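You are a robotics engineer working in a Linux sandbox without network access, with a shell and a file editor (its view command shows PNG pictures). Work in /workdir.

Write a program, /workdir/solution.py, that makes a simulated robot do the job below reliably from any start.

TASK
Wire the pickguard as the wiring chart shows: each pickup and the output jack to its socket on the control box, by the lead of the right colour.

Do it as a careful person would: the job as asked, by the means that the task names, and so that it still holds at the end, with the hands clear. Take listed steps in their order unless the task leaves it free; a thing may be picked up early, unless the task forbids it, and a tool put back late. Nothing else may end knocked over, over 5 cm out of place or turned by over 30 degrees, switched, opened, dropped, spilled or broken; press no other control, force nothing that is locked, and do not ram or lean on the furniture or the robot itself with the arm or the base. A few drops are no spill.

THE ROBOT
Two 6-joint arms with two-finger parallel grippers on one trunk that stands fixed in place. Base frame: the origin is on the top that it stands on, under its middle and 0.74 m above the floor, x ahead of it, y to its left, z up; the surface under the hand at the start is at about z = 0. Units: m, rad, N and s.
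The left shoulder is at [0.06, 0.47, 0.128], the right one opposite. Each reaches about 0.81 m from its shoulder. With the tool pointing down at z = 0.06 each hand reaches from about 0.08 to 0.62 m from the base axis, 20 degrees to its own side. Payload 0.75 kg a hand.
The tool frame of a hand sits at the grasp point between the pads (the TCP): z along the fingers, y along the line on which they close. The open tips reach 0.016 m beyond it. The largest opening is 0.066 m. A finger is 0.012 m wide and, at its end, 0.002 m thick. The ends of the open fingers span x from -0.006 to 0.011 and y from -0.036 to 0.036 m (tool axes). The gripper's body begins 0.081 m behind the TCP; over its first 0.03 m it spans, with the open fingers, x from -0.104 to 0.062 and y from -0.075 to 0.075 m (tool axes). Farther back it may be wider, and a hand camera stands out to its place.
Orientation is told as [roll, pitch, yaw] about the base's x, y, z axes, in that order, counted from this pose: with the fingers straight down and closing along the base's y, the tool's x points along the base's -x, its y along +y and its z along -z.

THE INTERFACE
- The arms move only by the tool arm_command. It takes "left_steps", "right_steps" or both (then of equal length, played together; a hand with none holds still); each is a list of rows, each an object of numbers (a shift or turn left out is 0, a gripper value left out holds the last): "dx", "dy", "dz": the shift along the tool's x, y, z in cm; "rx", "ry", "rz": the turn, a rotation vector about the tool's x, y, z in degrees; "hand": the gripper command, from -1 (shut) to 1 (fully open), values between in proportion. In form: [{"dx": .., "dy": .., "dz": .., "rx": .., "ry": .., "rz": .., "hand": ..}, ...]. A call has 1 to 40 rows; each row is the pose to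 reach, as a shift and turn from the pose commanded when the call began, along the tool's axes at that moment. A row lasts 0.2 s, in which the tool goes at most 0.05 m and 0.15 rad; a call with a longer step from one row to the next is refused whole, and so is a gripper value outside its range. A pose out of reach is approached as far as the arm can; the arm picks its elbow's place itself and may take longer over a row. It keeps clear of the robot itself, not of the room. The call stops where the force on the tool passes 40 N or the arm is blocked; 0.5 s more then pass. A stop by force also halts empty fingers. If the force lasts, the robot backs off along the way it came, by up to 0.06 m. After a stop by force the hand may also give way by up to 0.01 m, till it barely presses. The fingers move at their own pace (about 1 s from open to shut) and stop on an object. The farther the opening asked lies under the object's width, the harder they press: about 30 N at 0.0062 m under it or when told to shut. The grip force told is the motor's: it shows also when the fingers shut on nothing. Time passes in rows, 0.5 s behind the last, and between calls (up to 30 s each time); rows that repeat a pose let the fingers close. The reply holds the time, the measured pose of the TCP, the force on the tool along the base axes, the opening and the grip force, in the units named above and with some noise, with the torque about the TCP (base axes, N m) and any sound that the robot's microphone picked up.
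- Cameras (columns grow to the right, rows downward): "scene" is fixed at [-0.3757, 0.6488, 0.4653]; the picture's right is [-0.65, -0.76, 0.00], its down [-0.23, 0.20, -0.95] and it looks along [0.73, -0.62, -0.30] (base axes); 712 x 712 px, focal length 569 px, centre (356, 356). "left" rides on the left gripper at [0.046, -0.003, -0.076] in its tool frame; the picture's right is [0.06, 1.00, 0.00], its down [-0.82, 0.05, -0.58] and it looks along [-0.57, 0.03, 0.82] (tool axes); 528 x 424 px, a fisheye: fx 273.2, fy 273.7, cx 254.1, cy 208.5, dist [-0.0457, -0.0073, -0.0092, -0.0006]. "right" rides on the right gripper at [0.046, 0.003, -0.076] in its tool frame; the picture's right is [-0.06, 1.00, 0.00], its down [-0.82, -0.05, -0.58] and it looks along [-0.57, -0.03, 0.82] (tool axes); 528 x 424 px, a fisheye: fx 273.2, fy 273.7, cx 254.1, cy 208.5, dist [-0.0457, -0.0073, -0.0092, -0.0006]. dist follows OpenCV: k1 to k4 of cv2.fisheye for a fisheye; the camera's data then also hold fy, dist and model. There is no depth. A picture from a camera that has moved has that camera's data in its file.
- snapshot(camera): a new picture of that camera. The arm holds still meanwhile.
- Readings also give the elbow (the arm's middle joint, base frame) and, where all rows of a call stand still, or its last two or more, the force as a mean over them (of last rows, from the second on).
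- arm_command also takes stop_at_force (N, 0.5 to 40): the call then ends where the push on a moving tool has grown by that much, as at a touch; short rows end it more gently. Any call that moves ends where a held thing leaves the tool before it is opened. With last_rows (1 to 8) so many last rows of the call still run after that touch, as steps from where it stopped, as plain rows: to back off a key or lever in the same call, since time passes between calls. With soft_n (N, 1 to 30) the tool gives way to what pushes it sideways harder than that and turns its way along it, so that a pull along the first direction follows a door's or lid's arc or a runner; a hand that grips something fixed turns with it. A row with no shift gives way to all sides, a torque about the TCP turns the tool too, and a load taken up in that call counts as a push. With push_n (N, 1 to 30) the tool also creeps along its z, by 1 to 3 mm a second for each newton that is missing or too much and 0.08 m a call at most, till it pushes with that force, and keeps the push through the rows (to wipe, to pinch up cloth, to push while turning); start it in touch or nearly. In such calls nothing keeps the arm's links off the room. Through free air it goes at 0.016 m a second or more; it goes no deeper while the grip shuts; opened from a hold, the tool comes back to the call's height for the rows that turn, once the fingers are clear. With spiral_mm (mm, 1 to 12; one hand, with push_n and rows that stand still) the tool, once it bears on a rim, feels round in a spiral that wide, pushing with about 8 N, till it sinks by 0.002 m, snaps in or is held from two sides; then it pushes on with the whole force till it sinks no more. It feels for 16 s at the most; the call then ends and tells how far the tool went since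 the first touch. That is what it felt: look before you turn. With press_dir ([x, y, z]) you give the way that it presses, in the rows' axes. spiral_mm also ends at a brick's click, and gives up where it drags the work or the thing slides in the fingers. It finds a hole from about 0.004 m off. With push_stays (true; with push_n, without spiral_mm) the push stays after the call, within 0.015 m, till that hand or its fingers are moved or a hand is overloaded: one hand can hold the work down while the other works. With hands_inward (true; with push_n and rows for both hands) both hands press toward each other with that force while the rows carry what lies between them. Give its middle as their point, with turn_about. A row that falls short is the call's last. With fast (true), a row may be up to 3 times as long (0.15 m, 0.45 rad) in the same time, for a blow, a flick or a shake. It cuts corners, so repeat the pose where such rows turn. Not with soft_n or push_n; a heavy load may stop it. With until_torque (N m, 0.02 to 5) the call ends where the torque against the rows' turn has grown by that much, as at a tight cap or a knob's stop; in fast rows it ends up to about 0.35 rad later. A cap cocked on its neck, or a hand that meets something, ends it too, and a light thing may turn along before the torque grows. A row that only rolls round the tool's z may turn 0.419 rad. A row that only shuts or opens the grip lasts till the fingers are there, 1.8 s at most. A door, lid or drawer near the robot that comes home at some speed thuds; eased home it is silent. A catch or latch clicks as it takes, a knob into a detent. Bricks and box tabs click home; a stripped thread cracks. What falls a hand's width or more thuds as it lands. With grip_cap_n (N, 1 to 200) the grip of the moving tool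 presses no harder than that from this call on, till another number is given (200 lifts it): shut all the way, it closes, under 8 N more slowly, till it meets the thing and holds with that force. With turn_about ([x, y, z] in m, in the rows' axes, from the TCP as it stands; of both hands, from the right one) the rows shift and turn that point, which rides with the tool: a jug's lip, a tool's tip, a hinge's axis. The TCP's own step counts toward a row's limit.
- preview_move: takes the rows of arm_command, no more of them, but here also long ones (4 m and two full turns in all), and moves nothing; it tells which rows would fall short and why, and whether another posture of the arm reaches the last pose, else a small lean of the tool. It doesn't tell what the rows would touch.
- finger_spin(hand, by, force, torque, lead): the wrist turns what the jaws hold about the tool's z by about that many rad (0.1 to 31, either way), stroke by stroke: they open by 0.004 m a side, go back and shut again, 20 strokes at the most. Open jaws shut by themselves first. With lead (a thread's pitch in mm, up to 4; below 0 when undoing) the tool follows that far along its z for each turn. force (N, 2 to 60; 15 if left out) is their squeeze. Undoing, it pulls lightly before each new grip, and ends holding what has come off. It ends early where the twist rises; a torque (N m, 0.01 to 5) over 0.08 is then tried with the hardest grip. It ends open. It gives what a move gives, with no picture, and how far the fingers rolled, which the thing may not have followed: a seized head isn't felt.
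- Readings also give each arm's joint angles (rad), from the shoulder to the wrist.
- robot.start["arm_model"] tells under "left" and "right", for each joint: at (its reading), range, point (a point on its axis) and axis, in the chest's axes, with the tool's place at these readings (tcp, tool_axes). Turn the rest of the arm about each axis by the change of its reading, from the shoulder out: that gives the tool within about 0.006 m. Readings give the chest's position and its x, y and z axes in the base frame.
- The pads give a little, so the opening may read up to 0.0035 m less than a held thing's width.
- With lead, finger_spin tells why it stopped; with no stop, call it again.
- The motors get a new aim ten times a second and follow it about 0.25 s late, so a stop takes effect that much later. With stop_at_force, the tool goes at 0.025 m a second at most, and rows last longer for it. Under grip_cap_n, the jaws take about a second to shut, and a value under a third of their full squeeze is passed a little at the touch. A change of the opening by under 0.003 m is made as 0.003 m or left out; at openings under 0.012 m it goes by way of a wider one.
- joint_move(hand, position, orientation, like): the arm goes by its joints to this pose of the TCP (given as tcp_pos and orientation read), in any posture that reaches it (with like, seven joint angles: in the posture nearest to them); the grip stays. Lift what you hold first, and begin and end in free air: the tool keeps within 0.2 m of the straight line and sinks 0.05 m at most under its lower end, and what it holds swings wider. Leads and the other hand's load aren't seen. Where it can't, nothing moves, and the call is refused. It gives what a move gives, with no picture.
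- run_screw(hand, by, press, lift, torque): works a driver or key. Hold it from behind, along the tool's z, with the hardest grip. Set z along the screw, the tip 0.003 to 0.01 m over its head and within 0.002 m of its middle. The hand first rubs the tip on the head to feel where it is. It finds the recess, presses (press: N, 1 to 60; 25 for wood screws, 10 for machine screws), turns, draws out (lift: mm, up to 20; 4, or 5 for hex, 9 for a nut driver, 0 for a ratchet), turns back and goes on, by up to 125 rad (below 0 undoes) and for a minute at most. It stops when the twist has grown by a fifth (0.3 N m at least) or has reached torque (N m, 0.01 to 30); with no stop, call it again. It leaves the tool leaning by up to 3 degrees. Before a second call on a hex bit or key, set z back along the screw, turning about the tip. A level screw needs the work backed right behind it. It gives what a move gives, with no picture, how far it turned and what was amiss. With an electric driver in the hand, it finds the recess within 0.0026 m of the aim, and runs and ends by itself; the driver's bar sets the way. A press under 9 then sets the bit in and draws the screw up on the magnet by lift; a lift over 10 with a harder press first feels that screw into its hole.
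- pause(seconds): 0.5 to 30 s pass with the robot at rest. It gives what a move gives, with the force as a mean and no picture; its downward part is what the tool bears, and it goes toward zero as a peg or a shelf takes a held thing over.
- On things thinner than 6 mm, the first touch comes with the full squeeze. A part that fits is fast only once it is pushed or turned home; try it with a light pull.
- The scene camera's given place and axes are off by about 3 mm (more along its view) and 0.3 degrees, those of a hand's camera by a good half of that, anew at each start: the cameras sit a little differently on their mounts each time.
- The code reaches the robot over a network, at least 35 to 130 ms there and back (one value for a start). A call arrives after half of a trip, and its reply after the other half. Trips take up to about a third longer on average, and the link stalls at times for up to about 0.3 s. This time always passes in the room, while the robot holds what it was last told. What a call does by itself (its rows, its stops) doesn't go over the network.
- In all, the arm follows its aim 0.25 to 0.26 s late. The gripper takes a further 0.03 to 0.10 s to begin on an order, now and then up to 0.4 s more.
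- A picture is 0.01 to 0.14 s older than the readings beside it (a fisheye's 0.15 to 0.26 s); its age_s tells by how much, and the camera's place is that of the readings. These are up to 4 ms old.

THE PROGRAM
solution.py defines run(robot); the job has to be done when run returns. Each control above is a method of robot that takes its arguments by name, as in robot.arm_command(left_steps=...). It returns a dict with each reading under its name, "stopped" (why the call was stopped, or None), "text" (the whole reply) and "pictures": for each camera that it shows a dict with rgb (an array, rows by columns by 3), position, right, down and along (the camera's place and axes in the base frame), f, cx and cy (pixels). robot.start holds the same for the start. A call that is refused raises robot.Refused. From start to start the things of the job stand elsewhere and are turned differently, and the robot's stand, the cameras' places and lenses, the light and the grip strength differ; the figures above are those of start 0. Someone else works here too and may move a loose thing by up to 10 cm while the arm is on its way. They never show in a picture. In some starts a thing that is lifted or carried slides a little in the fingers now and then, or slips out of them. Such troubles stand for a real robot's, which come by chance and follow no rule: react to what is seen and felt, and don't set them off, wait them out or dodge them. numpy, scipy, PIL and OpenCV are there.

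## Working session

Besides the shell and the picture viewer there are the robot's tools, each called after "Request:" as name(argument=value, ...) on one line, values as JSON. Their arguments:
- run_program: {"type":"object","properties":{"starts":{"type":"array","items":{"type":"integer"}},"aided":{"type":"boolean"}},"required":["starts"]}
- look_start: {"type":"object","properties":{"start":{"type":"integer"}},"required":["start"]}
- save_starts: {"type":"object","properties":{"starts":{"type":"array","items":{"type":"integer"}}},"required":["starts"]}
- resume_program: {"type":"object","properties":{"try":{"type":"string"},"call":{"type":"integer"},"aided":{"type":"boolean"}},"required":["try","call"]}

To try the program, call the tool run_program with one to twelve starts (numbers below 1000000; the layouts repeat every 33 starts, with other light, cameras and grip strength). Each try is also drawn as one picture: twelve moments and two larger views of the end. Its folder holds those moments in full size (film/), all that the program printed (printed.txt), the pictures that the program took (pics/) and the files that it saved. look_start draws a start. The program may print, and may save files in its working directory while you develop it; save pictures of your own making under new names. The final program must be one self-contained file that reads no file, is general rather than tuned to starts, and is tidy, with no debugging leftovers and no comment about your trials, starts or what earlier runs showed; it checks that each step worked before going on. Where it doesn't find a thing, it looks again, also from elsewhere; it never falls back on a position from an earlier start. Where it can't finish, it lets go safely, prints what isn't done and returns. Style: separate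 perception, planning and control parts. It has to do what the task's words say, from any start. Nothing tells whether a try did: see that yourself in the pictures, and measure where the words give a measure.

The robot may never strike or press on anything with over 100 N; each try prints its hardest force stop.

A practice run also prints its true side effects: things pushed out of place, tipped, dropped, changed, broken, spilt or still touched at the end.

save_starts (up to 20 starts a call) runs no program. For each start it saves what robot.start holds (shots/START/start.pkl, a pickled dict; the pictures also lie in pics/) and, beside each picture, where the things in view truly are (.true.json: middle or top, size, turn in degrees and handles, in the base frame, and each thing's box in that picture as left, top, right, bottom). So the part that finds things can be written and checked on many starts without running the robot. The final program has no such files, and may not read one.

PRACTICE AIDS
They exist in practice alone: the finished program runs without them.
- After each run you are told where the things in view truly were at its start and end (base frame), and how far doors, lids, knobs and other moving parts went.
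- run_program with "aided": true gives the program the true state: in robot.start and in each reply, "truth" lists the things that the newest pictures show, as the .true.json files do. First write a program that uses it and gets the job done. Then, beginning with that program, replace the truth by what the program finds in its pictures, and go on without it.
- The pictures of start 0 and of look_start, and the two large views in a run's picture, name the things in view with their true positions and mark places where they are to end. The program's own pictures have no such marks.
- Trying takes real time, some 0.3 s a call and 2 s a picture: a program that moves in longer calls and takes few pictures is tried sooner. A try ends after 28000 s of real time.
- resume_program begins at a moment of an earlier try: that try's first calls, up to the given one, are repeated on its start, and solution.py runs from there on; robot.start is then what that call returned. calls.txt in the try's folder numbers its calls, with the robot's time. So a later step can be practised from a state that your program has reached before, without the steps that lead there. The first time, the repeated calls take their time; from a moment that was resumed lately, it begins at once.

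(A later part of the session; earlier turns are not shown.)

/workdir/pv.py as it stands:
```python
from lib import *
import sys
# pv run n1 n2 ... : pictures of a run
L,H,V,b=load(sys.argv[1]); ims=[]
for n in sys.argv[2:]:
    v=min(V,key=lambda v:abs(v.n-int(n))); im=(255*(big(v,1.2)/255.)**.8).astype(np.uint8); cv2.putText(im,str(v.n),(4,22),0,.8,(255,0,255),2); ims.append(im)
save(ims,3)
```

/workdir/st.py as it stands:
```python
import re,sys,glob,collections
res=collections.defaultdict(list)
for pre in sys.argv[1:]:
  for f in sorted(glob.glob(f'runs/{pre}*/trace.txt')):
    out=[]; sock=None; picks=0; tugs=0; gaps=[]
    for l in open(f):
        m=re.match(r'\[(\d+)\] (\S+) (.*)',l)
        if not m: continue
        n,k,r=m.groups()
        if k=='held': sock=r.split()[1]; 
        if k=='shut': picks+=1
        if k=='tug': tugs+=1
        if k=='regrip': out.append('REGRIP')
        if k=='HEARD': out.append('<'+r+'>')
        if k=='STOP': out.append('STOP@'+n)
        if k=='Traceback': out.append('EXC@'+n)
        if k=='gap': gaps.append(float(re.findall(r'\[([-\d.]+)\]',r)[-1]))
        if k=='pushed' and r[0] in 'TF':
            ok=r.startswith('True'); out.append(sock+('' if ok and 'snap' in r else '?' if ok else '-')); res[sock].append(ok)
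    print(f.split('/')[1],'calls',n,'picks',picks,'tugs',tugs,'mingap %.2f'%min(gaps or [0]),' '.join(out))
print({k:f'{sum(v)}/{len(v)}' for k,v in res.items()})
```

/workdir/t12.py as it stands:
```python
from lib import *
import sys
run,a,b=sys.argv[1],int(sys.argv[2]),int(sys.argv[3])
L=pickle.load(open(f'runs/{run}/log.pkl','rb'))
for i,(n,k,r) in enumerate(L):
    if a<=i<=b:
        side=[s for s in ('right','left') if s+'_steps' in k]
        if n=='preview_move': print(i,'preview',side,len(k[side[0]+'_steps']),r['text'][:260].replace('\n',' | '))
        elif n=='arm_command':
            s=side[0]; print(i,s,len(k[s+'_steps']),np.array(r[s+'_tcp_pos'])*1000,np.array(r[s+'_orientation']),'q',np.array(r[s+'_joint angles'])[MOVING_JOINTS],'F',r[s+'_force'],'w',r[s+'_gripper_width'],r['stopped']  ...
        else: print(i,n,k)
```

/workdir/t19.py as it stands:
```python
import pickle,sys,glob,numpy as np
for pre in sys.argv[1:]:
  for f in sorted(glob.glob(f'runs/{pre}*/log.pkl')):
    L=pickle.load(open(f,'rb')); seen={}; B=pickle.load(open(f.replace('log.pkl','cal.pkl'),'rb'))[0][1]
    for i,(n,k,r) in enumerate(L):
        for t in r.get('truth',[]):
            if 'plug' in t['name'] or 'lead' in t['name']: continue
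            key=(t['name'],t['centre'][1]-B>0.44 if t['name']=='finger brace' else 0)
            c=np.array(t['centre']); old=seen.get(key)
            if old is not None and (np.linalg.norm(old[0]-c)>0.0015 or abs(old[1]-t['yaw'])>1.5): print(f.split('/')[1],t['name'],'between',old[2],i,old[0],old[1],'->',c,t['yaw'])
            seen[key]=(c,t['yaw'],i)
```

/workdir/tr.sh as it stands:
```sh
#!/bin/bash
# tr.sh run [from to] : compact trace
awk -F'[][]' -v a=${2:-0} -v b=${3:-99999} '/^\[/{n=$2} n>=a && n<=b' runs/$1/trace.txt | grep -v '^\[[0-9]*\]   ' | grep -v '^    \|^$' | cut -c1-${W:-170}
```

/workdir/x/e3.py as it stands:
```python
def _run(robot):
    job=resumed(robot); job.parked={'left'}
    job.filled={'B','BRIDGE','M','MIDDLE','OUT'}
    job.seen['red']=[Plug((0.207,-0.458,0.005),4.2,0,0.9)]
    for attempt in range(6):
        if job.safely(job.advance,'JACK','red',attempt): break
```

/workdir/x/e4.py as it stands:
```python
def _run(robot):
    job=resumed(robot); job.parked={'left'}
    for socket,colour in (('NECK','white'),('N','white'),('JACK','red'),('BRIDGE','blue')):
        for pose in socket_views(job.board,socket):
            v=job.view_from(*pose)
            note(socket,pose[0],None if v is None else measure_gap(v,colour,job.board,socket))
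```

Request:
run_program(starts=[13,14,15,16,17,18,19,20,21,22], aided=true)

```text
start 13: the program ran to its end; ended at 689 s after 773 calls; force stops 0; side effects: none; picture: runs/023_start13/film.png
truly, at the start (base frame, m): white lead middle [0.249, -0.048, 0.002]; white plug middle [0.147, -0.035, 0.005], turned 71.0 degrees; white plug middle [0.161, 0.005, 0.005], turned 71.0 degrees; yellow lead middle [0.296, -0.236, 0.002]; yellow plug middle [0.248, -0.163, 0.005], turned 29.0 degrees; yellow plug middle [0.285, -0.142, 0.005], turned 29.0 degrees; blue lead middle [0.265, -0.42, 0.002]; blue plug middle [0.237, -0.349, 0.005], turned 16.0 degrees; blue plug middle [0.278, -0.337, 0.005], turned 16.0 degrees; red lead middle [0.355, -0.491, 0.002]; red plug middle [0.279, -0.488, 0.005], turned 71.0 degrees; red plug middle [0.293, -0.448, 0.005], turned 71.0 degrees; bracing leaflet middle [0.634, 0.545, 0.133], turned -90.0 degrees; long tone bar middle [0.315, 0.32, 0.007], turned 0.0 degrees; bridge plate middle [0.435, 0.26, 0.01], turned 0.0 degrees; short tone bar middle [0.305, 0.28, 0.006], turned 0.0 degrees
truly, at the end (base frame, m): white lead middle [0.323, -0.133, 0.031]; white plug middle [0.393, -0.05, 0.038], turned 90.0 degrees; white plug middle [0.393, -0.216, 0.039], turned -90.0 degrees; yellow lead middle [0.313, -0.172, 0.02]; yellow plug middle [0.393, -0.103, 0.038], turned -90.0 degrees; yellow plug middle [0.393, -0.25, 0.039], turned -90.0 degrees; blue lead middle [0.325, -0.22, 0.02]; blue plug middle [0.393, -0.156, 0.039], turned -90.0 degrees; blue plug middle [0.393, -0.284, 0.039], turned -90.0 degrees; red lead middle [0.326, -0.359, 0.047]; red plug middle [0.393, -0.41, 0.038],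 turned -20.0 degrees; red plug middle [0.393, -0.318, 0.039], turned 90.0 degrees; long tone bar middle [0.315, 0.32, 0.007], turned 0.0 degrees; short tone bar middle [0.305, 0.28, 0.006], turned 0.0 degrees; finger brace middle [0.29, 0.24, 0.005], turned 0.0 degrees; finger brace middle [0.295, 0.205, 0.005], turned -2.0 degrees
All four leads are plugged in as the chart shows.

start 14: the program ran to its end; ended at 776 s after 879 calls; force stops 0; side effects: none; picture: runs/023_start14/film.png
truly, at the start (base frame, m): white lead middle [0.418, 0.228, 0.002]; white plug middle [0.351, 0.15, 0.005], turned 127.0 degrees; white plug middle [0.325, 0.183, 0.005], turned 127.0 degrees; yellow lead middle [0.211, -0.143, 0.002]; yellow plug middle [0.155, -0.068, 0.005], turned 23.0 degrees; yellow plug middle [0.194, -0.052, 0.005], turned 23.0 degrees; blue lead middle [0.273, -0.321, 0.002]; blue plug middle [0.253, -0.243, 0.005], turned -1.0 degrees; blue plug middle [0.295, -0.243, 0.005], turned -1.0 degrees; red lead middle [0.294, -0.477, 0.002]; red plug middle [0.22, -0.463, 0.005], turned 63.0 degrees; red plug middle [0.239, -0.425, 0.005], turned 63.0 degrees; long tone bar middle [0.315, 0.37, 0.007], turned 0.0 degrees; bridge plate middle [0.435, 0.31, 0.01], turned 0.0 degrees; plate rest middle [0.435, 0.31, 0.004], turned -90.0 degrees; short tone bar middle [0.305, 0.33, 0.006], turned 0.0 degrees
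truly, at the end (base frame, m): white lead middle [0.316, -0.088, 0.043]; white plug middle [0.394, 0.0, 0.039], turned -90.0 degrees; white plug middle [0.393, -0.166, 0.039], turned -90.0 degrees; yellow lead middle [0.312, -0.127, 0.02]; yellow plug middle [0.393, -0.053, 0.039], turned -90.0 degrees; yellow plug middle [0.393, -0.2, 0.038], turned -90.0 degrees; blue lead middle [0.324, -0.172, 0.023]; blue plug middle [0.393, -0.106, 0.039], turned -90.0 degrees; blue plug middle [0.393, -0.234, 0.039], turned -90.0 degrees; red lead middle [0.367, -0.315, 0.025]; red plug middle [0.393, -0.36, 0.039], turned -90.0 degrees; red plug middle [0.393, -0.268, 0.038], turned -90.0 degrees; long tone bar middle [0.315, 0.37, 0.007], turned 0.0 degrees; short tone bar middle [0.305, 0.33, 0.006], turned 0.0 degrees; finger brace middle [0.29, 0.29, 0.005], turned 0.0 degrees; finger brace middle [0.295, 0.255, 0.005], turned -2.0 degrees
All four leads are plugged in as the chart shows.

start 15: the program ran to its end; ended at 689 s after 804 calls; force stops 0; side effects: none; picture: runs/023_start15/film.png
truly, at the start (base frame, m): white lead middle [0.289, 0.138, 0.002]; white plug middle [0.195, 0.097, 0.005], turned 102.0 degrees; white plug middle [0.186, 0.138, 0.005], turned 102.0 degrees; yellow lead middle [0.206, -0.067, 0.002]; yellow plug middle [0.171, 0.019, 0.005], turned 9.0 degrees; yellow plug middle [0.212, 0.026, 0.005], turned 9.0 degrees; blue lead middle [0.291, -0.399, 0.002]; blue plug middle [0.255, -0.328, 0.005], turned 12.0 degrees; blue plug middle [0.296, -0.319, 0.005], turned 12.0 degrees; red lead middle [0.376, -0.416, 0.003]; red plug middle [0.322, -0.462, 0.005], turned 124.0 degrees; red plug middle [0.299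, -0.428, 0.005], turned 122.0 degrees; finger brace middle [0.295, 0.255, 0.005], turned -2.0 degrees; finger brace middle [0.29, 0.29, 0.005], turned 0.0 degrees; short tone bar middle [0.305, 0.33, 0.006], turned 0.0 degrees; bridge plate middle [0.435, 0.31, 0.01], turned 0.0 degrees
truly, at the end (base frame, m): white lead middle [0.315, -0.086, 0.029]; white plug middle [0.394, 0.0, 0.038], turned 90.0 degrees; white plug middle [0.393, -0.166, 0.039], turned -89.0 degrees; yellow lead middle [0.313, -0.128, 0.02]; yellow plug middle [0.393, -0.053, 0.038], turned -90.0 degrees; yellow plug middle [0.394, -0.2, 0.038], turned -90.0 degrees; blue lead middle [0.325, -0.171, 0.02]; blue plug middle [0.393, -0.106, 0.039], turned -90.0 degrees; blue plug middle [0.394, -0.234, 0.038], turned -90.0 degrees; red lead middle [0.325, -0.306, 0.029]; red plug middle [0.393, -0.268, 0.038], turned -90.0 degrees; red plug middle [0.394, -0.36, 0.038], turned -90.0 degrees; long tone bar middle [0.315, 0.37, 0.007], turned 0.0 degrees; short tone bar middle [0.305, 0.33, 0.006], turned 0.0 degrees; finger brace middle [0.29, 0.29, 0.005], turned 0.0 degrees; finger brace middle [0.295, 0.255, 0.005], turned -2.0 degrees
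All four leads are plugged in as the chart shows.

start 16: the program ran to its end; ended at 919 s after 1134 calls; force stops 0; side effects: none; picture: runs/023_start16/film.png
truly, at the start (base frame, m): white lead middle [0.262, 0.102, 0.002]; white plug middle [0.159, 0.114, 0.005], turned 69.0 degrees; white plug middle [0.174, 0.153, 0.005], turned 69.0 degrees; yellow lead middle [0.167, -0.076, 0.002]; yellow plug middle [0.193, 0.013, 0.005], turned -29.0 degrees; yellow plug middle [0.229, -0.007, 0.005], turned -29.0 degrees; blue lead middle [0.179, -0.31, 0.002]; blue plug middle [0.193, -0.231, 0.005], turned -25.0 degrees; blue plug middle [0.231, -0.249, 0.005], turned -25.0 degrees; red lead middle [0.274, -0.412, 0.002]; red plug middle [0.203, -0.431, 0.005], turned 92.0 degrees; red plug middle [0.201, -0.389, 0.005], turned 92.0 degrees; bridge plate middle [0.385, 0.31, 0.01], turned 0.0 degrees; bracing leaflet middle [0.584, 0.595, 0.133], turned -90.0 degrees; plate rest middle [0.385, 0.31, 0.004], turned -90.0 degrees; long tone bar middle [0.265, 0.37, 0.007], turned 0.0 degrees
truly, at the end (base frame, m): white lead middle [0.273, -0.082, 0.036]; white plug middle [0.343, 0.0, 0.038], turned 90.0 degrees; white plug middle [0.343, -0.166, 0.039], turned -90.0 degrees; yellow lead middle [0.263, -0.127, 0.019]; yellow plug middle [0.343, -0.053, 0.038], turned -90.0 degrees; yellow plug middle [0.343, -0.2, 0.039], turned -90.0 degrees; blue lead middle [0.275, -0.172, 0.02]; blue plug middle [0.343, -0.106, 0.039], turned -90.0 degrees; blue plug middle [0.343, -0.234, 0.038], turned -90.0 degrees; red lead middle [0.286, -0.318, 0.025]; red plug middle [0.343, -0.36, 0.039], turned -91.0 degrees; red plug middle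 [0.343, -0.268, 0.039], turned -90.0 degrees; long tone bar middle [0.265, 0.37, 0.007], turned 0.0 degrees; short tone bar middle [0.255, 0.33, 0.006], turned 0.0 degrees; finger brace middle [0.24, 0.29, 0.005], turned 0.0 degrees; bridge plate middle [0.385, 0.31, 0.01], turned 0.0 degrees
All four leads are plugged in as the chart shows.

start 17: the program ran to its end; ended at 673 s after 816 calls; force stops 0; side effects: none; picture: runs/023_start17/film.png
truly, at the start (base frame, m): white lead middle [0.387, 0.22, 0.002]; white plug middle [0.311, 0.149, 0.005], turned 121.0 degrees; white plug middle [0.29, 0.186, 0.005], turned 121.0 degrees; yellow lead middle [0.268, -0.081, 0.002]; yellow plug middle [0.248, 0.01, 0.005], turned -1.0 degrees; yellow plug middle [0.29, 0.009, 0.005], turned -1.0 degrees; blue lead middle [0.289, -0.237, 0.002]; blue plug middle [0.243, -0.17, 0.005], turned 20.0 degrees; blue plug middle [0.283, -0.156, 0.005], turned 20.0 degrees; red lead middle [0.434, -0.472, 0.002]; red plug middle [0.366, -0.504, 0.005], turned 99.0 degrees; red plug middle [0.359, -0.462, 0.005], turned 99.0 degrees; long tone bar middle [0.315, 0.37, 0.007], turned 0.0 degrees; bridge plate middle [0.435, 0.31, 0.01], turned 0.0 degrees; bracing leaflet middle [0.633, 0.595, 0.133], turned -90.0 degrees; plate rest middle [0.435, 0.31, 0.004], turned -90.0 degrees
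truly, at the end (base frame, m): white lead middle [0.332, -0.083, 0.04]; white plug middle [0.393, 0.0, 0.039], turned 90.0 degrees; white plug middle [0.393, -0.166, 0.039], turned -90.0 degrees; yellow lead middle [0.312, -0.127, 0.02]; yellow plug middle [0.393, -0.053, 0.039], turned -90.0 degrees; yellow plug middle [0.394, -0.2, 0.039], turned -90.0 degrees; blue lead middle [0.325, -0.172, 0.021]; blue plug middle [0.393, -0.106, 0.038], turned -90.0 degrees; blue plug middle [0.394, -0.234, 0.038], turned -90.0 degrees; red lead middle [0.327, -0.309, 0.048]; red plug middle [0.394, -0.36, 0.038], turned 26.0 degrees; red plug middle [0.393, -0.268, 0.038], turned 89.0 degrees; long tone bar middle [0.315, 0.37, 0.007], turned 0.0 degrees; short tone bar middle [0.305, 0.33, 0.006], turned 0.0 degrees; finger brace middle [0.29, 0.29, 0.005], turned 0.0 degrees; finger brace middle [0.295, 0.255, 0.005], turned -2.0 degrees
All four leads are plugged in as the chart shows.

start 18: the program ran to its end; ended at 715 s after 840 calls; force stops 0; side effects: none; picture: runs/023_start18/film.png
truly, at the start (base frame, m): white lead middle [0.488, 0.105, 0.002]; white plug middle [0.388, 0.134, 0.005], turned 58.0 degrees; white plug middle [0.411, 0.17, 0.005], turned 58.0 degrees; yellow lead middle [0.231, -0.126, 0.002]; yellow plug middle [0.156, -0.067, 0.005], turned 31.0 degrees; yellow plug middle [0.192, -0.045, 0.005], turned 31.0 degrees; blue lead middle [0.223, -0.255, 0.002]; blue plug middle [0.222, -0.174, 0.005], turned -13.0 degrees; blue plug middle [0.262, -0.184, 0.005], turned -13.0 degrees; red lead middle [0.231, -0.349, 0.002]; red plug middle [0.18, -0.405, 0.005], turned 121.0 degrees; red plug middle [0.158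, -0.369, 0.005], turned 121.0 degrees; finger brace middle [0.295, 0.255, 0.005], turned -2.0 degrees; finger brace middle [0.29, 0.29, 0.005], turned 0.0 degrees; short tone bar middle [0.305, 0.33, 0.006], turned 0.0 degrees; wiring chart middle [0.634, -0.16, 0.133], turned -90.0 degrees
truly, at the end (base frame, m): white lead middle [0.387, -0.094, 0.038]; white plug middle [0.393, 0.0, 0.038], turned 89.0 degrees; white plug middle [0.393, -0.166, 0.039], turned -90.0 degrees; yellow lead middle [0.312, -0.131, 0.022]; yellow plug middle [0.393, -0.053, 0.039], turned -90.0 degrees; yellow plug middle [0.393, -0.2, 0.039], turned -90.0 degrees; blue lead middle [0.323, -0.171, 0.024]; blue plug middle [0.393, -0.106, 0.039], turned -90.0 degrees; blue plug middle [0.393, -0.234, 0.038], turned -90.0 degrees; red lead middle [0.326, -0.307, 0.026]; red plug middle [0.393, -0.268, 0.039], turned -90.0 degrees; red plug middle [0.393, -0.36, 0.038], turned -89.0 degrees; long tone bar middle [0.315, 0.37, 0.007], turned 0.0 degrees; short tone bar middle [0.305, 0.33, 0.006], turned 0.0 degrees; finger brace middle [0.29, 0.29, 0.005], turned 0.0 degrees; finger brace middle [0.295, 0.255, 0.005], turned -2.0 degrees
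All four leads are plugged in as the chart shows.

start 19: the program ran to its end; ended at 1016 s after 1105 calls; force stops 0; side effects: none; picture: runs/023_start19/film.png
truly, at the start (base frame, m): white lead middle [0.26, 0.2, 0.002]; white plug middle [0.193, 0.124, 0.005], turned 130.0 degrees; white plug middle [0.166, 0.157, 0.005], turned 130.0 degrees; yellow lead middle [0.188, -0.026, 0.002]; yellow plug middle [0.204, 0.066, 0.005], turned -23.0 degrees; yellow plug middle [0.243, 0.049, 0.005], turned -23.0 degrees; blue lead middle [0.254, -0.344, 0.002]; blue plug middle [0.234, -0.266, 0.005], turned 0.0 degrees; blue plug middle [0.276, -0.267, 0.005], turned 0.0 degrees; red lead middle [0.317, -0.477, 0.002]; red plug middle [0.243, -0.46, 0.005], turned 61.0 degrees; red plug middle [0.263, -0.423, 0.005], turned 61.0 degrees; finger brace middle [0.295, 0.255, 0.005], turned -2.0 degrees; finger brace middle [0.29, 0.29, 0.005], turned 0.0 degrees; wiring chart middle [0.634, -0.16, 0.133], turned -90.0 degrees; short tone bar middle [0.305, 0.33, 0.006], turned 0.0 degrees
truly, at the end (base frame, m): white lead middle [0.317, -0.085, 0.031]; white plug middle [0.393, 0.0, 0.039], turned 90.0 degrees; white plug middle [0.393, -0.166, 0.039], turned -90.0 degrees; yellow lead middle [0.313, -0.128, 0.02]; yellow plug middle [0.393, -0.053, 0.039], turned -90.0 degrees; yellow plug middle [0.393, -0.2, 0.039], turned -90.0 degrees; blue lead middle [0.325, -0.171, 0.02]; blue plug middle [0.393, -0.106, 0.039], turned -90.0 degrees; blue plug middle [0.393, -0.234, 0.039], turned -90.0 degrees; red lead middle [0.365, -0.317, 0.025]; red plug middle [0.393, -0.36, 0.039], turned -90.0 degrees; red plug middle [0.393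, -0.268, 0.038], turned -90.0 degrees; long tone bar middle [0.315, 0.37, 0.007], turned 0.0 degrees; short tone bar middle [0.305, 0.33, 0.006], turned 0.0 degrees; finger brace middle [0.29, 0.29, 0.005], turned 0.0 degrees; finger brace middle [0.292, 0.259, 0.005], turned -6.0 degrees
All four leads are plugged in as the chart shows.

start 20: the program ran to its end; ended at 811 s after 914 calls; force stops 0; side effects: none; picture: runs/023_start20/film.png
truly, at the start (base frame, m): white lead middle [0.265, 0.174, 0.002]; white plug middle [0.184, 0.111, 0.005], turned 116.0 degrees; white plug middle [0.166, 0.149, 0.005], turned 116.0 degrees; yellow lead middle [0.23, -0.166, 0.002]; yellow plug middle [0.16, -0.104, 0.005], turned 35.0 degrees; yellow plug middle [0.195, -0.08, 0.005], turned 35.0 degrees; blue lead middle [0.213, -0.323, 0.002]; blue plug middle [0.231, -0.245, 0.005], turned -28.0 degrees; blue plug middle [0.268, -0.264, 0.005], turned -28.0 degrees; red lead middle [0.31, -0.474, 0.002]; red plug middle [0.238, -0.45, 0.005], turned 55.0 degrees; red plug middle [0.262, -0.415, 0.005], turned 55.0 degrees; finger brace middle [0.295, 0.255, 0.005], turned -2.0 degrees; finger brace middle [0.29, 0.29, 0.005], turned 0.0 degrees; short tone bar middle [0.305, 0.33, 0.006], turned 0.0 degrees; wiring chart middle [0.634, -0.16, 0.133], turned -90.0 degrees
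truly, at the end (base frame, m): white lead middle [0.317, -0.078, 0.03]; white plug middle [0.394, 0.0, 0.039], turned 90.0 degrees; white plug middle [0.394, -0.166, 0.038], turned -90.0 degrees; yellow lead middle [0.313, -0.128, 0.019]; yellow plug middle [0.394, -0.053, 0.039], turned -90.0 degrees; yellow plug middle [0.394, -0.2, 0.039], turned -90.0 degrees; blue lead middle [0.325, -0.171, 0.02]; blue plug middle [0.394, -0.106, 0.038], turned -90.0 degrees; blue plug middle [0.393, -0.234, 0.038], turned -90.0 degrees; red lead middle [0.334, -0.324, 0.027]; red plug middle [0.394, -0.36, 0.039], turned -90.0 degrees; red plug middle [0.394, -0.268, 0.038], turned -90.0 degrees; long tone bar middle [0.315, 0.37, 0.007], turned 0.0 degrees; short tone bar middle [0.305, 0.33, 0.006], turned 0.0 degrees; finger brace middle [0.29, 0.29, 0.005], turned 0.0 degrees; finger brace middle [0.295, 0.255, 0.005], turned -2.0 degrees
All four leads are plugged in as the chart shows.

start 21: the program ran to its end; ended at 731 s after 886 calls; force stops 0; side effects: none; picture: runs/023_start21/film.png
truly, at the start (base frame, m): white lead middle [0.234, 0.071, 0.002]; white plug middle [0.154, 0.006, 0.005], turned 117.0 degrees; white plug middle [0.135, 0.044, 0.005], turned 117.0 degrees; yellow lead middle [0.187, -0.161, 0.002]; yellow plug middle [0.154, -0.075, 0.005], turned 8.0 degrees; yellow plug middle [0.196, -0.069, 0.005], turned 8.0 degrees; blue lead middle [0.243, -0.257, 0.002]; blue plug middle [0.253, -0.176, 0.005], turned -22.0 degrees; blue plug middle [0.292, -0.192, 0.005], turned -22.0 degrees; red lead middle [0.222, -0.333, 0.002]; red plug middle [0.154, -0.365, 0.005], turned 99.0 degrees; red plug middle [0.147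, -0.324, 0.005], turned 99.0 degrees; finger brace middle [0.295, 0.255, 0.005], turned -2.0 degrees; finger brace middle [0.29, 0.29, 0.005], turned 0.0 degrees; short tone bar middle [0.305, 0.33, 0.006], turned 0.0 degrees; bridge plate middle [0.435, 0.31, 0.01], turned 0.0 degrees
truly, at the end (base frame, m): white lead middle [0.319, -0.091, 0.032]; white plug middle [0.394, 0.0, 0.038], turned -90.0 degrees; white plug middle [0.393, -0.166, 0.039], turned -90.0 degrees; yellow lead middle [0.314, -0.132, 0.02]; yellow plug middle [0.393, -0.053, 0.039], turned -90.0 degrees; yellow plug middle [0.393, -0.2, 0.038], turned -90.0 degrees; blue lead middle [0.324, -0.171, 0.023]; blue plug middle [0.393, -0.106, 0.039], turned -90.0 degrees; blue plug middle [0.393, -0.234, 0.039], turned -90.0 degrees; red lead middle [0.335, -0.322, 0.027]; red plug middle [0.393, -0.36, 0.039], turned -90.0 degrees; red plug middle [0.393, -0.268, 0.038], turned -90.0 degrees; long tone bar middle [0.315, 0.37, 0.007], turned 0.0 degrees; short tone bar middle [0.305, 0.33, 0.006], turned 0.0 degrees; finger brace middle [0.295, 0.255, 0.005], turned -2.0 degrees; bridge plate middle [0.435, 0.31, 0.01], turned 0.0 degrees
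All four leads are plugged in as the chart shows.

start 22: the program ran to its end; ended at 892 s after 1047 calls; force stops 0; side effects: none; picture: runs/023_start22/film.png
truly, at the start (base frame, m): white lead middle [0.325, 0.152, 0.002]; white plug middle [0.222, 0.148, 0.005], turned 80.0 degrees; white plug middle [0.229, 0.189, 0.005], turned 80.0 degrees; yellow lead middle [0.201, -0.157, 0.002]; yellow plug middle [0.228, -0.068, 0.005], turned -30.0 degrees; yellow plug middle [0.264, -0.09, 0.005], turned -30.0 degrees; blue lead middle [0.206, -0.242, 0.003]; blue plug middle [0.196, -0.162, 0.005], turned -7.0 degrees; blue plug middle [0.238, -0.168, 0.005], turned -8.0 degrees; red lead middle [0.438, -0.488, 0.002]; red plug middle [0.366, -0.464, 0.005], turned 55.0 degrees; red plug middle [0.39, -0.429, 0.005], turned 55.0 degrees; long tone bar middle [0.315, 0.37, 0.007], turned 0.0 degrees; bridge plate middle [0.435, 0.31, 0.01], turned 0.0 degrees; plate rest middle [0.435, 0.31, 0.004], turned -90.0 degrees; bracing leaflet middle [0.633, 0.595, 0.133], turned -90.0 degrees
truly, at the end (base frame, m): white lead middle [0.332, -0.086, 0.037]; white plug middle [0.393, 0.0, 0.038], turned 89.0 degrees; white plug middle [0.394, -0.166, 0.039], turned -90.0 degrees; yellow lead middle [0.313, -0.126, 0.02]; yellow plug middle [0.394, -0.053, 0.039], turned -90.0 degrees; yellow plug middle [0.394, -0.2, 0.038], turned -90.0 degrees; blue lead middle [0.325, -0.171, 0.022]; blue plug middle [0.394, -0.106, 0.039], turned -90.0 degrees; blue plug middle [0.394, -0.234, 0.038], turned -90.0 degrees; red lead middle [0.366, -0.319, 0.025]; red plug middle [0.394, -0.36, 0.038], turned -90.0 degrees; red plug middle [0.394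, -0.268, 0.039], turned -90.0 degrees; long tone bar middle [0.315, 0.37, 0.007], turned 0.0 degrees; finger brace middle [0.29, 0.29, 0.005], turned 0.0 degrees; finger brace middle [0.295, 0.255, 0.005], turned -2.0 degrees; bridge plate middle [0.435, 0.31, 0.01], turned 0.0 degrees
All four leads are plugged in as the chart shows.
```

```bash
cd /workdir && python3 st.py 023 && python3 t19.py 023 | head
```

```text
023_start13 calls 771 picks 9 tugs 0 mingap 0.96 B BRIDGE M MIDDLE- MIDDLE OUT- OUT JACK N NECK- NECK- NECK- NECK
023_start14 calls 877 picks 12 tugs 0 mingap 0.86 B BRIDGE M MIDDLE OUT JACK- JACK- JACK- JACK N NECK
023_start15 calls 802 picks 10 tugs 0 mingap 0.95 B BRIDGE M MIDDLE- MIDDLE- MIDDLE- MIDDLE OUT JACK N NECK
023_start16 calls 1132 picks 12 tugs 0 mingap 0.04 B BRIDGE- BRIDGE M- M MIDDLE- MIDDLE OUT JACK N- N NECK- NECK? NECK- NECK- NECK- NECK- NECK- NECK- NECK
023_start17 calls 814 picks 11 tugs 0 mingap 0.74 B BRIDGE M MIDDLE OUT JACK N NECK
023_start18 calls 838 picks 12 tugs 0 mingap 0.83 B BRIDGE M MIDDLE OUT JACK N NECK
023_start19 calls 1103 picks 12 tugs 0 mingap 0.06 B- B BRIDGE M MIDDLE- MIDDLE- MIDDLE- MIDDLE- MIDDLE OUT- OUT JACK N- N NECK- NECK- NECK- NECK- NECK- NECK
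023_start20 calls 912 picks 9 tugs 0 mingap 0.77 B BRIDGE- BRIDGE- BRIDGE- BRIDGE M- M- M- M MIDDLE OUT JACK- JACK N- N STOP@853 NECK? REGRIP
023_start21 calls 884 picks 11 tugs 0 mingap 0.57 B- B BRIDGE M MIDDLE OUT JACK N NECK
023_start22 calls 1045 picks 12 tugs 0 mingap 0.75 B- B- B- B BRIDGE- BRIDGE- BRIDGE? REGRIP M- M MIDDLE- MIDDLE OUT? REGRIP JACK N- N- N- N NECK- NECK
{'B': '10/15', 'BRIDGE': '10/16', 'M': '10/15', 'MIDDLE': '10/20', 'OUT': '10/12', 'JACK': '10/14', 'N': '10/16', 'NECK': '11/27'}
023_start14 bridge plate between 591 642 [0.435 0.31  0.01 ] 0.0 -> [0.429 0.312 0.01 ] -12.0
023_start19 finger brace between 656 700 [0.295 0.255 0.005] -2.0 -> [0.292 0.259 0.005] -6.0
```

View /workdir/runs/023_start19/film.png

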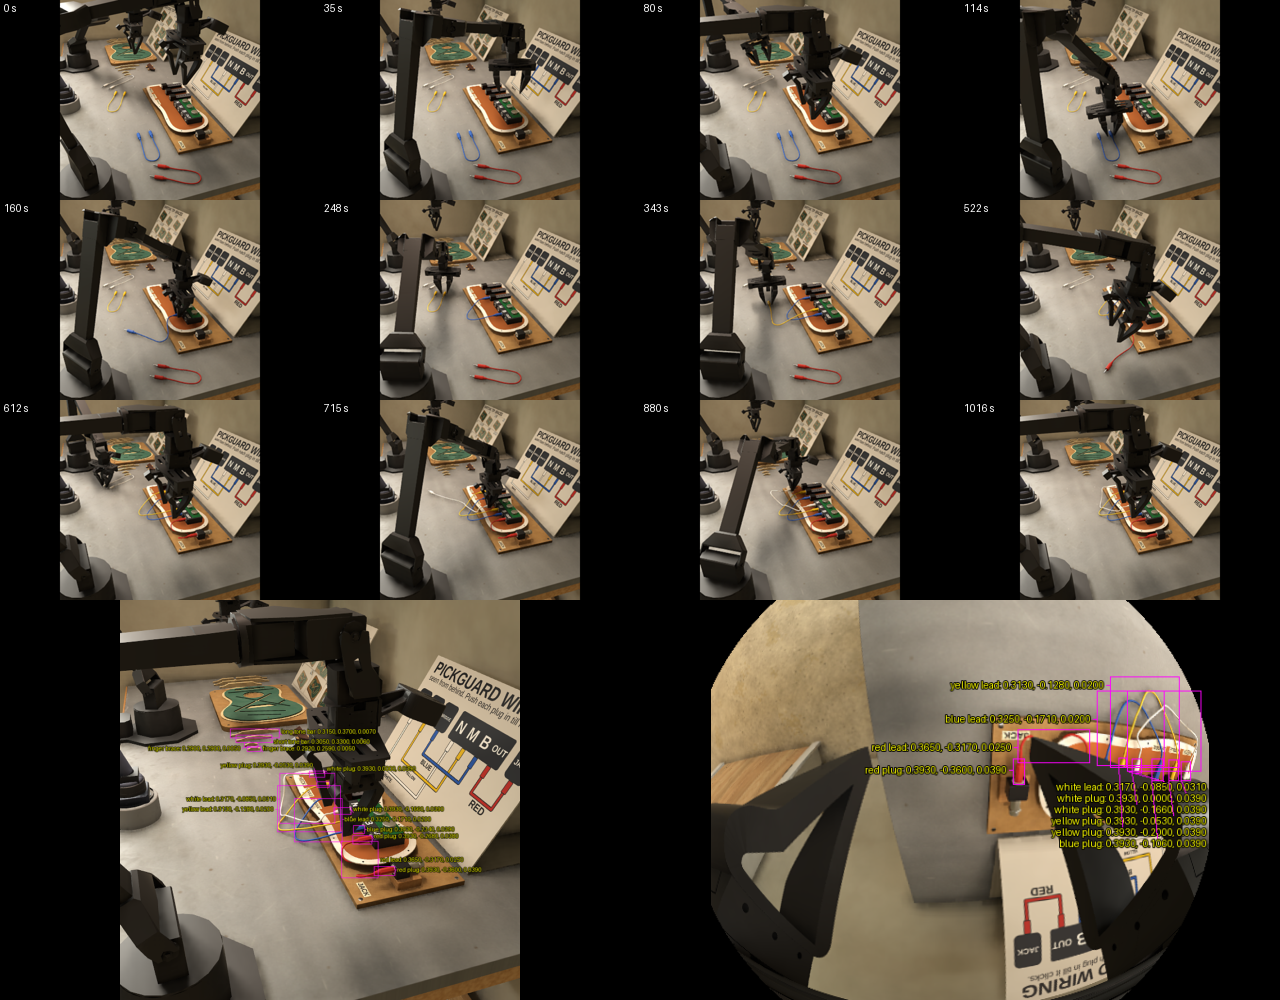

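```bash
cd /workdir && W=130 ./tr.sh 023_start14 570 645; W=130 ./tr.sh 023_start19 635 705; python3 t12.py 023_start14 603 625 | grep -v preview | cut -c1-70;  python3 t12.py 023_start19 668 690 | grep -v preview | cut -c1-70; python3 pv.py 023_start14 578 591 642 && cp v/m.png v/a.png && python3 pv.py 023_start19 643 656 700 && python3 -c "
import cv2,numpy as np
cv2.imwrite('v/m.png',np.vstack([cv2.imread('v/a.png'),cv2.imread('v/m.png')]))"
```

```text
[572] gap JACK [-0.61 -0.5  -1.8 ] [1.]
[578] search white ['(349.5 153.2 5.0 y220 p0.0 s0.99)', '(323.6 187.4 5.0 y216 p0.0 s0.97)']
[591] inspect 3 (324.4 186.9 6.4 y218 p-4.6 s0.96) TRUE [325. 183.   5.] y217 t90
[591] grasp left True 0 [0.   0.   0.67] 0.0 0.022 cost 1.55 blocked 0.00
[605] down [  1.18   1.09 -11.07] [-4.2, 3.4, 1.9]
[606] shut 0.0092 (1.2 0.0 -10.2 y0 p-0.1 s0.00)
[627] laid [223.17 -32.7   16.98] [-0.    0.01 -2.09] 0.0092
[636] search white ['(409.6 91.0 5.0 y15 p0.0 s0.99)', '(224.1 -39.1 5.0 y165 p0.0 s0.96)']
[641] search white ['(199.3 129.0 5.0 y217 p0.0 s0.77)', '(174.2 161.7 5.0 y216 p0.0 s0.76)', '(318.5 -154.3 5.0 y248 p0.0 s0.59)'
[656] inspect 3 (171.4 158.0 7.9 y220 p-4.1 s0.97) TRUE [166. 157.   5.] y220 t90
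[656] grasp left True 0 [0.  0.  0.7] 0.0 0.022 cost 1.51 blocked 0.00
[670] down [  0.02   0.11 -11.39] [-0.1, 1.6, -1.3]
[671] shut 0.0089 (0.0 0.0 -10.2 y0 p-0.0 s0.00)
[691] laid [226.95 -34.46  16.53] [ 0.  -0.  -2.1] 0.0089
[700] search white ['(183.0 -38.2 5.0 y113 p0.0 s0.99)', '(180.7 104.8 5.0 y129 p0.0 s0.97)']
603 left 1 [325.6 179.4  17.2] [-0.04  0.    0.67] q [0.83 0.3  1.91 0
604 left 1 [325.6 179.4  17.2] [-0.04  0.    0.67] q [0.83 0.3  1.91 0
605 left 1 [325.6 179.4  17.2] [-0.04  0.    0.67] q [0.83 0.3  1.91 0
606 left 1 [325.6 179.7  17.2] [-0.04  0.    0.67] q [0.83 0.3  1.91 0
607 left 1 [324.2 181.1  25.2] [-0.02  0.    0.67] q [0.83 0.29 1.89 0
608 left 2 [323.7 181.7  68.6] [-0.02  0.    0.67] q [0.83 0.21 1.84 0
610 left 6 [269.8  49.5  79.5] [-0.02  0.    0.66] q [1.11 0.44 1.45 0
668 left 1 [169.5 162.2  18.2] [0.02 0.01 0.73] q [1.22 0.15 2.14 0.02
669 left 1 [169.6 162.2  18. ] [0.02 0.01 0.73] q [1.22 0.15 2.14 0.02
670 left 1 [169.4 162.4  18.1] [0.02 0.01 0.73] q [1.22 0.15 2.14 0.02
671 left 1 [168.8 162.2  18. ] [0.02 0.01 0.72] q [1.22 0.15 2.14 0.02
672 left 1 [168.7 162.8  28.7] [ 0.02 -0.    0.72] q [1.23 0.13 2.13 0
673 left 2 [168.1 164.6  73.5] [ 0.02 -0.    0.72] q [1.23 0.04 2.07 0
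675 left 4 [165.5  61.8  81.3] [ 0.03 -0.    0.71] q [1.31 0.31 1.65 0
689 left 18 [214.  -12.2  80.2] [-0.02  0.02 -1.58] q [ 1.25  0.59  1.
690 left 6 [223.6 -31.7  19.1] [-0.03  0.   -2.09] q [ 1.25  0.74  1.1
```

View /workdir/v/m.png

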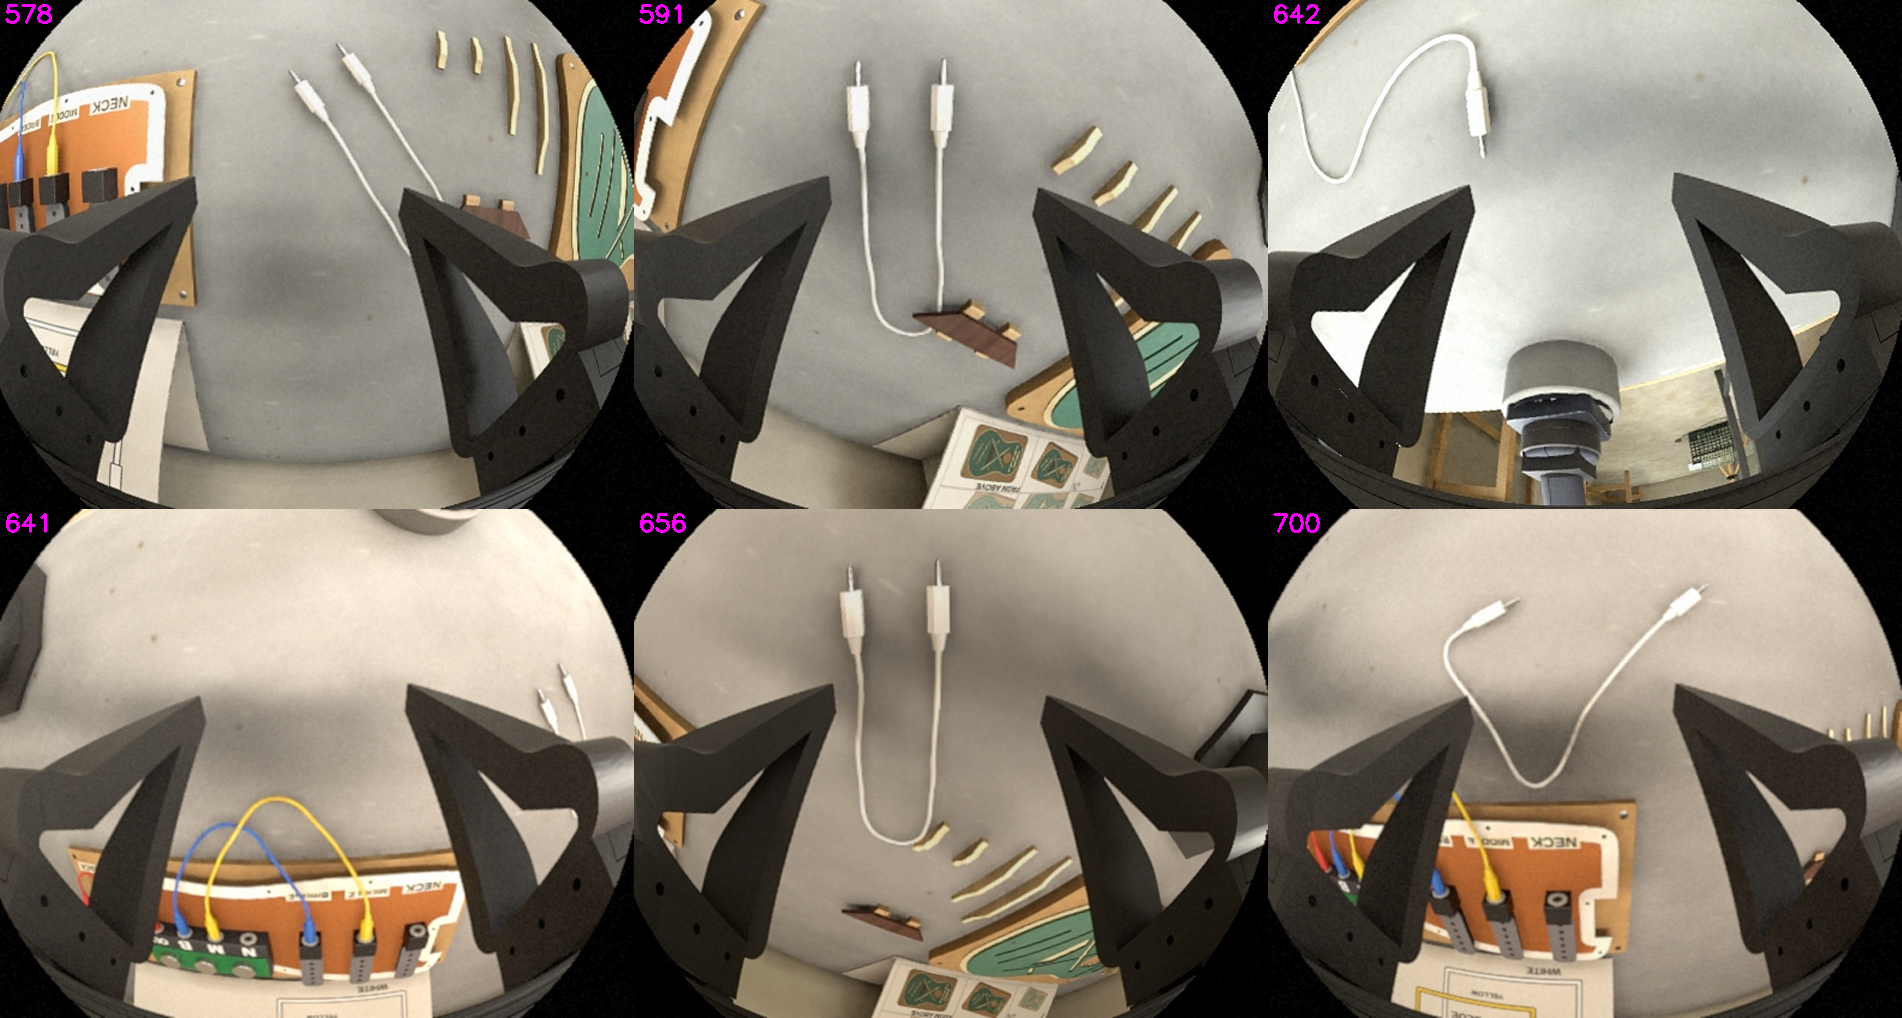

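```bash
cd /workdir
cat > st2.py <<'EOF'
import re,sys,glob,numpy as np,pickle
np.set_printoptions(precision=1,suppress=True,linewidth=200)
num=lambda s:[float(x) for x in re.findall(r'-?\d+\.?\d*(?:e-?\d+)?',s)]
T=[]
for pre in sys.argv[1:]:
  for f in sorted(glob.glob(f'runs/{pre}*/trace.txt')):
    cur=None;k=0
    for l in open(f):
        m=re.match(r'\[(\d+)\] +(\S+) (.*)',l)
        if not m: continue
        n,key,r=m.groups()
        if key=='shut': k=0
        if key=='held': sock=r.split()[1]; held=r
        if key=='glide':
            v=num(r); cur=dict(run=f.split('/')[1],n=int(n),sock=sock,k=k,glide=v[:3],aim=np.array(v[3:5])*1000,pitch=v[5],path=[],held=held); k+=1
        if key=='push' and cur is not None:
            v=num(r); cur['path'].append([v[0]]+v[3:6]+v[6:9])
        if key=='pushed' and cur is not None:
            cur['ok']=r.startswith('True'); cur['path']=np.array(cur['path']); T.append(cur); cur=None
pickle.dump(T,open('tries.pkl','wb'))
for s in ('B','BRIDGE','M','MIDDLE','OUT','JACK','N','NECK'):
    S=[t for t in T if t['sock']==s]; e=np.array([np.array(t['glide'][1:])-t['aim'] for t in S])
    def contact(t):
        p=t['path']; i=np.argmax(p[:,1]>-1.0) if (p[:,1]>-1.0).any() else -1
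        return p[i,2:4]
    c=np.array([contact(t)-t['aim'] for t in S]); F=[t for t in S if t['k']==0]
    print(s,len(S),'first %d/%d'%(sum(t['ok'] for t in F),len(F)),'glide err',e.mean(0),e.std(0),'contact err',c.mean(0),c.std(0))
d=np.array([np.hypot(*contact(t)) for t in T]); ok=np.array([t['ok'] for t in T])
for a,b in ((0,.5),(.5,1),(1,1.5),(1.5,2),(2,2.5),(2.5,9)): m=(d>=a)&(d<b); print(a,b,ok[m].sum(),m.sum())
for name,m in (('ok',ok),('miss',~ok)): c=np.array([contact(t) for t in T])[m]; print(name,c.mean(0),c.std(0))
EOF
python3 st2.py 019 023
```

```text
B 25 first 13/18 glide err [ 0. -0.] [0.6 0.6] contact err [ 0.  -0.2] [1.3 1. ]
BRIDGE 26 first 13/18 glide err [-0.2 -0.5] [0.9 0.9] contact err [-0.5 -0.5] [1.2 1.3]
M 25 first 13/18 glide err [-0.1  0.1] [0.6 0.6] contact err [ 0.6 -0.1] [0.6 0.8]
MIDDLE 31 first 11/18 glide err [0.1 0.1] [0.9 1.2] contact err [ 0.1 -0.1] [0.9 1.7]
OUT 25 first 12/18 glide err [0.1 0.1] [0.6 0.7] contact err [0.2 0.1] [1.1 1.1]
JACK 27 first 15/18 glide err [ 0.  -0.1] [0.5 0.6] contact err [0.4 0.1] [1.  0.8]
N 26 first 12/18 glide err [-0.   0.1] [0.5 0.7] contact err [0.  0.3] [0.7 0.9]
NECK 47 first 14/23 glide err [ 0. -0.] [0.9 1.6] contact err [0.1 0.1] [1.3 2.3]
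0 0.5 37 41
0.5 1 54 66
1 1.5 36 50
1.5 2 14 22
2 2.5 3 18
2.5 9 1 35
ok [0.1 0.2] [0.8 0.7]
miss [ 0.1 -0.5] [1.6 2.4]
```

```bash
cd /workdir && W=125 ./tr.sh 023_start16 850 1010 | grep -v inspect; awk -F'[][]' '$2>=835 && $2<=855' runs/023_start20/trace.txt | cut -c1-110
```

```text
[850] gap NECK [ -1.28  -1.99 -16.08] [0.1]
[857] search white ['(246.1 47.1 5.0 y46 p0.0 s0.99)', '(260.1 221.8 5.0 y249 p0.0 s0.52)']
[870] grasp right False 0 [0.   0.   0.81] 0.0 0.022 cost -0.66 blocked 0.00
[882] down [ -3.13  -0.16 -13.31] [2.5, 3.2, -2.0]
[883] shut 0.0092 (-3.1 0.0 -13.3 y0 p0.6 s0.00)
[891] held white NECK 0.0092 (-3.1 0.0 -13.3 y0 p0.6 s0.00) (-4.8 0.9 -13.3 y0 p0.6 s0.86) hand [297.08  -0.13  51.22] TRUE [
[899] glide [-3.03 -0.41 -1.41] aim (0, 0) pitch -0.01
[905] pushed False [-1.08 -1.48 -3.5 ] NO CLICK 8.0
[910] held white NECK 0.0092 (-3.1 0.0 -13.3 y0 p0.6 s0.00) (-4.7 0.9 -13.6 y0 p0.6 s0.86) hand [296.1   -2.96  51.56] TRUE [
[918] glide [-1.16  0.94 -0.31] aim (0, 0) pitch -0.01
[923] pushed False [-0.94  2.64 -1.13] NO CLICK 8.0
[929] held white NECK 0.0092 (-3.1 0.0 -13.3 y0 p0.6 s0.00) (-4.8 0.9 -13.3 y0 p0.6 s0.86) hand [297.99  -2.57  50.35] TRUE [
[937] glide [-2.09 -0.87 -2.17] aim (0, -0.0017) pitch -0.01
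[943] pushed False [-0.28  0.62 -1.6 ] NO CLICK 8.0
[950] held white NECK 0.0092 (-3.1 0.0 -13.3 y0 p0.6 s0.00) (-4.8 0.9 -13.3 y0 p0.6 s0.85) hand [298.21  -2.14  53.04] TRUE [
[958] glide [-2.42  1.21  4.81] aim (0, 0.0017) pitch -0.01
[964] pushed False [-0.7   0.63  7.09] NO CLICK 8.0
[969] held white NECK 0.0092 (-3.1 0.0 -13.3 y0 p0.6 s0.00) (-4.7 0.9 -13.6 y0 p0.6 s0.86) hand [296.08  -1.81  52.01] TRUE [
[977] glide [-1.63  1.9   1.55] aim (0.0015, 0) pitch -0.01
[983] pushed False [-0.8   3.35  8.9 ] NO CLICK 8.0
[988] held white NECK 0.0092 (-3.1 0.0 -13.3 y0 p0.6 s0.00) (-4.9 0.9 -13.3 y0 p0.6 s0.86) hand [294.99  -0.78  52.71] TRUE [
[996] glide [-2.05 -1.38  0.25] aim (-0.0015, 0) pitch -0.01
[1005] pushed False [ 3.48 -0.4  -0.03] NO CLICK 8.0
[1009] laid [172.99  -3.92  18.46] [-0.   -0.01 -0.  ] 0.0092
[837] glide [-3.73 -1.24 -5.5 ] aim (0, 0) pitch -0.02
[838]   push 0.0 [0. 0.] [-1.8  -0.36 -1.07] [-10.6, -14.6, -0.8] 0.009 
[839]   push 0.0 [0. 0.] [-0.32  0.11  0.18] [-12.1, -16.5, -1.5] 0.009 
[840]   push 0.0 [0. 0.] [-0.11  0.33  0.1 ] [-13.4, -17.6, -0.4] 0.009 
[841]   push 2.0 [0. 0.] [0.31 0.38 0.3 ] [-11.0, -12.6, -1.7] 0.009 
[842]   push 4.0 [0. 0.] [2.26 0.13 0.33] [-16.5, -18.4, -0.8] 0.009 
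[843]   push 4.0 [0. 0.] [3.07 0.32 0.45] [-18.6, -21.6, 0.0] 0.009 
[844]   push 4.0 [0. 0.] [5.6  0.04 0.38] [-14.0, -15.4, -1.1] 0.009 
[845]   push 6.0 [0. 0.] [6.69 0.18 0.32] [-19.4, -19.4, -1.8] 0.009 
[846]   push 6.0 [0. 0.] [7.09 0.28 0.25] [-4.9, 4.1, 8.0] 0.009 
[847]   push 8.0 [0. 0.] [7.22 0.42 0.27] [-5.4, 3.5, 6.4] 0.009 
[848]   push 10.0 [0. 0.] [7.5  0.46 0.34] [-24.7, -19.6, -0.3] 0.009 
[849]   push 12.0 [0. 0.] [7.72 0.59 0.47] [-25.7, -20.3, -1.6] 0.009 
[850]   push 14.0 [0. 0.] [7.98 0.42 0.49] [-26.9, -20.1, -0.9] 0.009 
[851]   push 16.0 [-0.94 -0.27] [8.37 0.52 0.44] [-15.1, 4.3, 7.4] 0.009 
[852]   push 18.0 [-2.12 -0.43] [8.45 0.55 0.23] [-11.4, 14.0, 9.1] 0.009 
[853] STOP stopped in row 1 (right hand): the arm was blocked; the commanded pose is now the measured one
[853]   push 18.0 [-3.37 -0.06] [ 8.5   0.2  -0.11] [2.5, 2.7, 1.1] 0.009 
[853] pushed True [ 8.5   0.2  -0.11] NO CLICK 18.0
```

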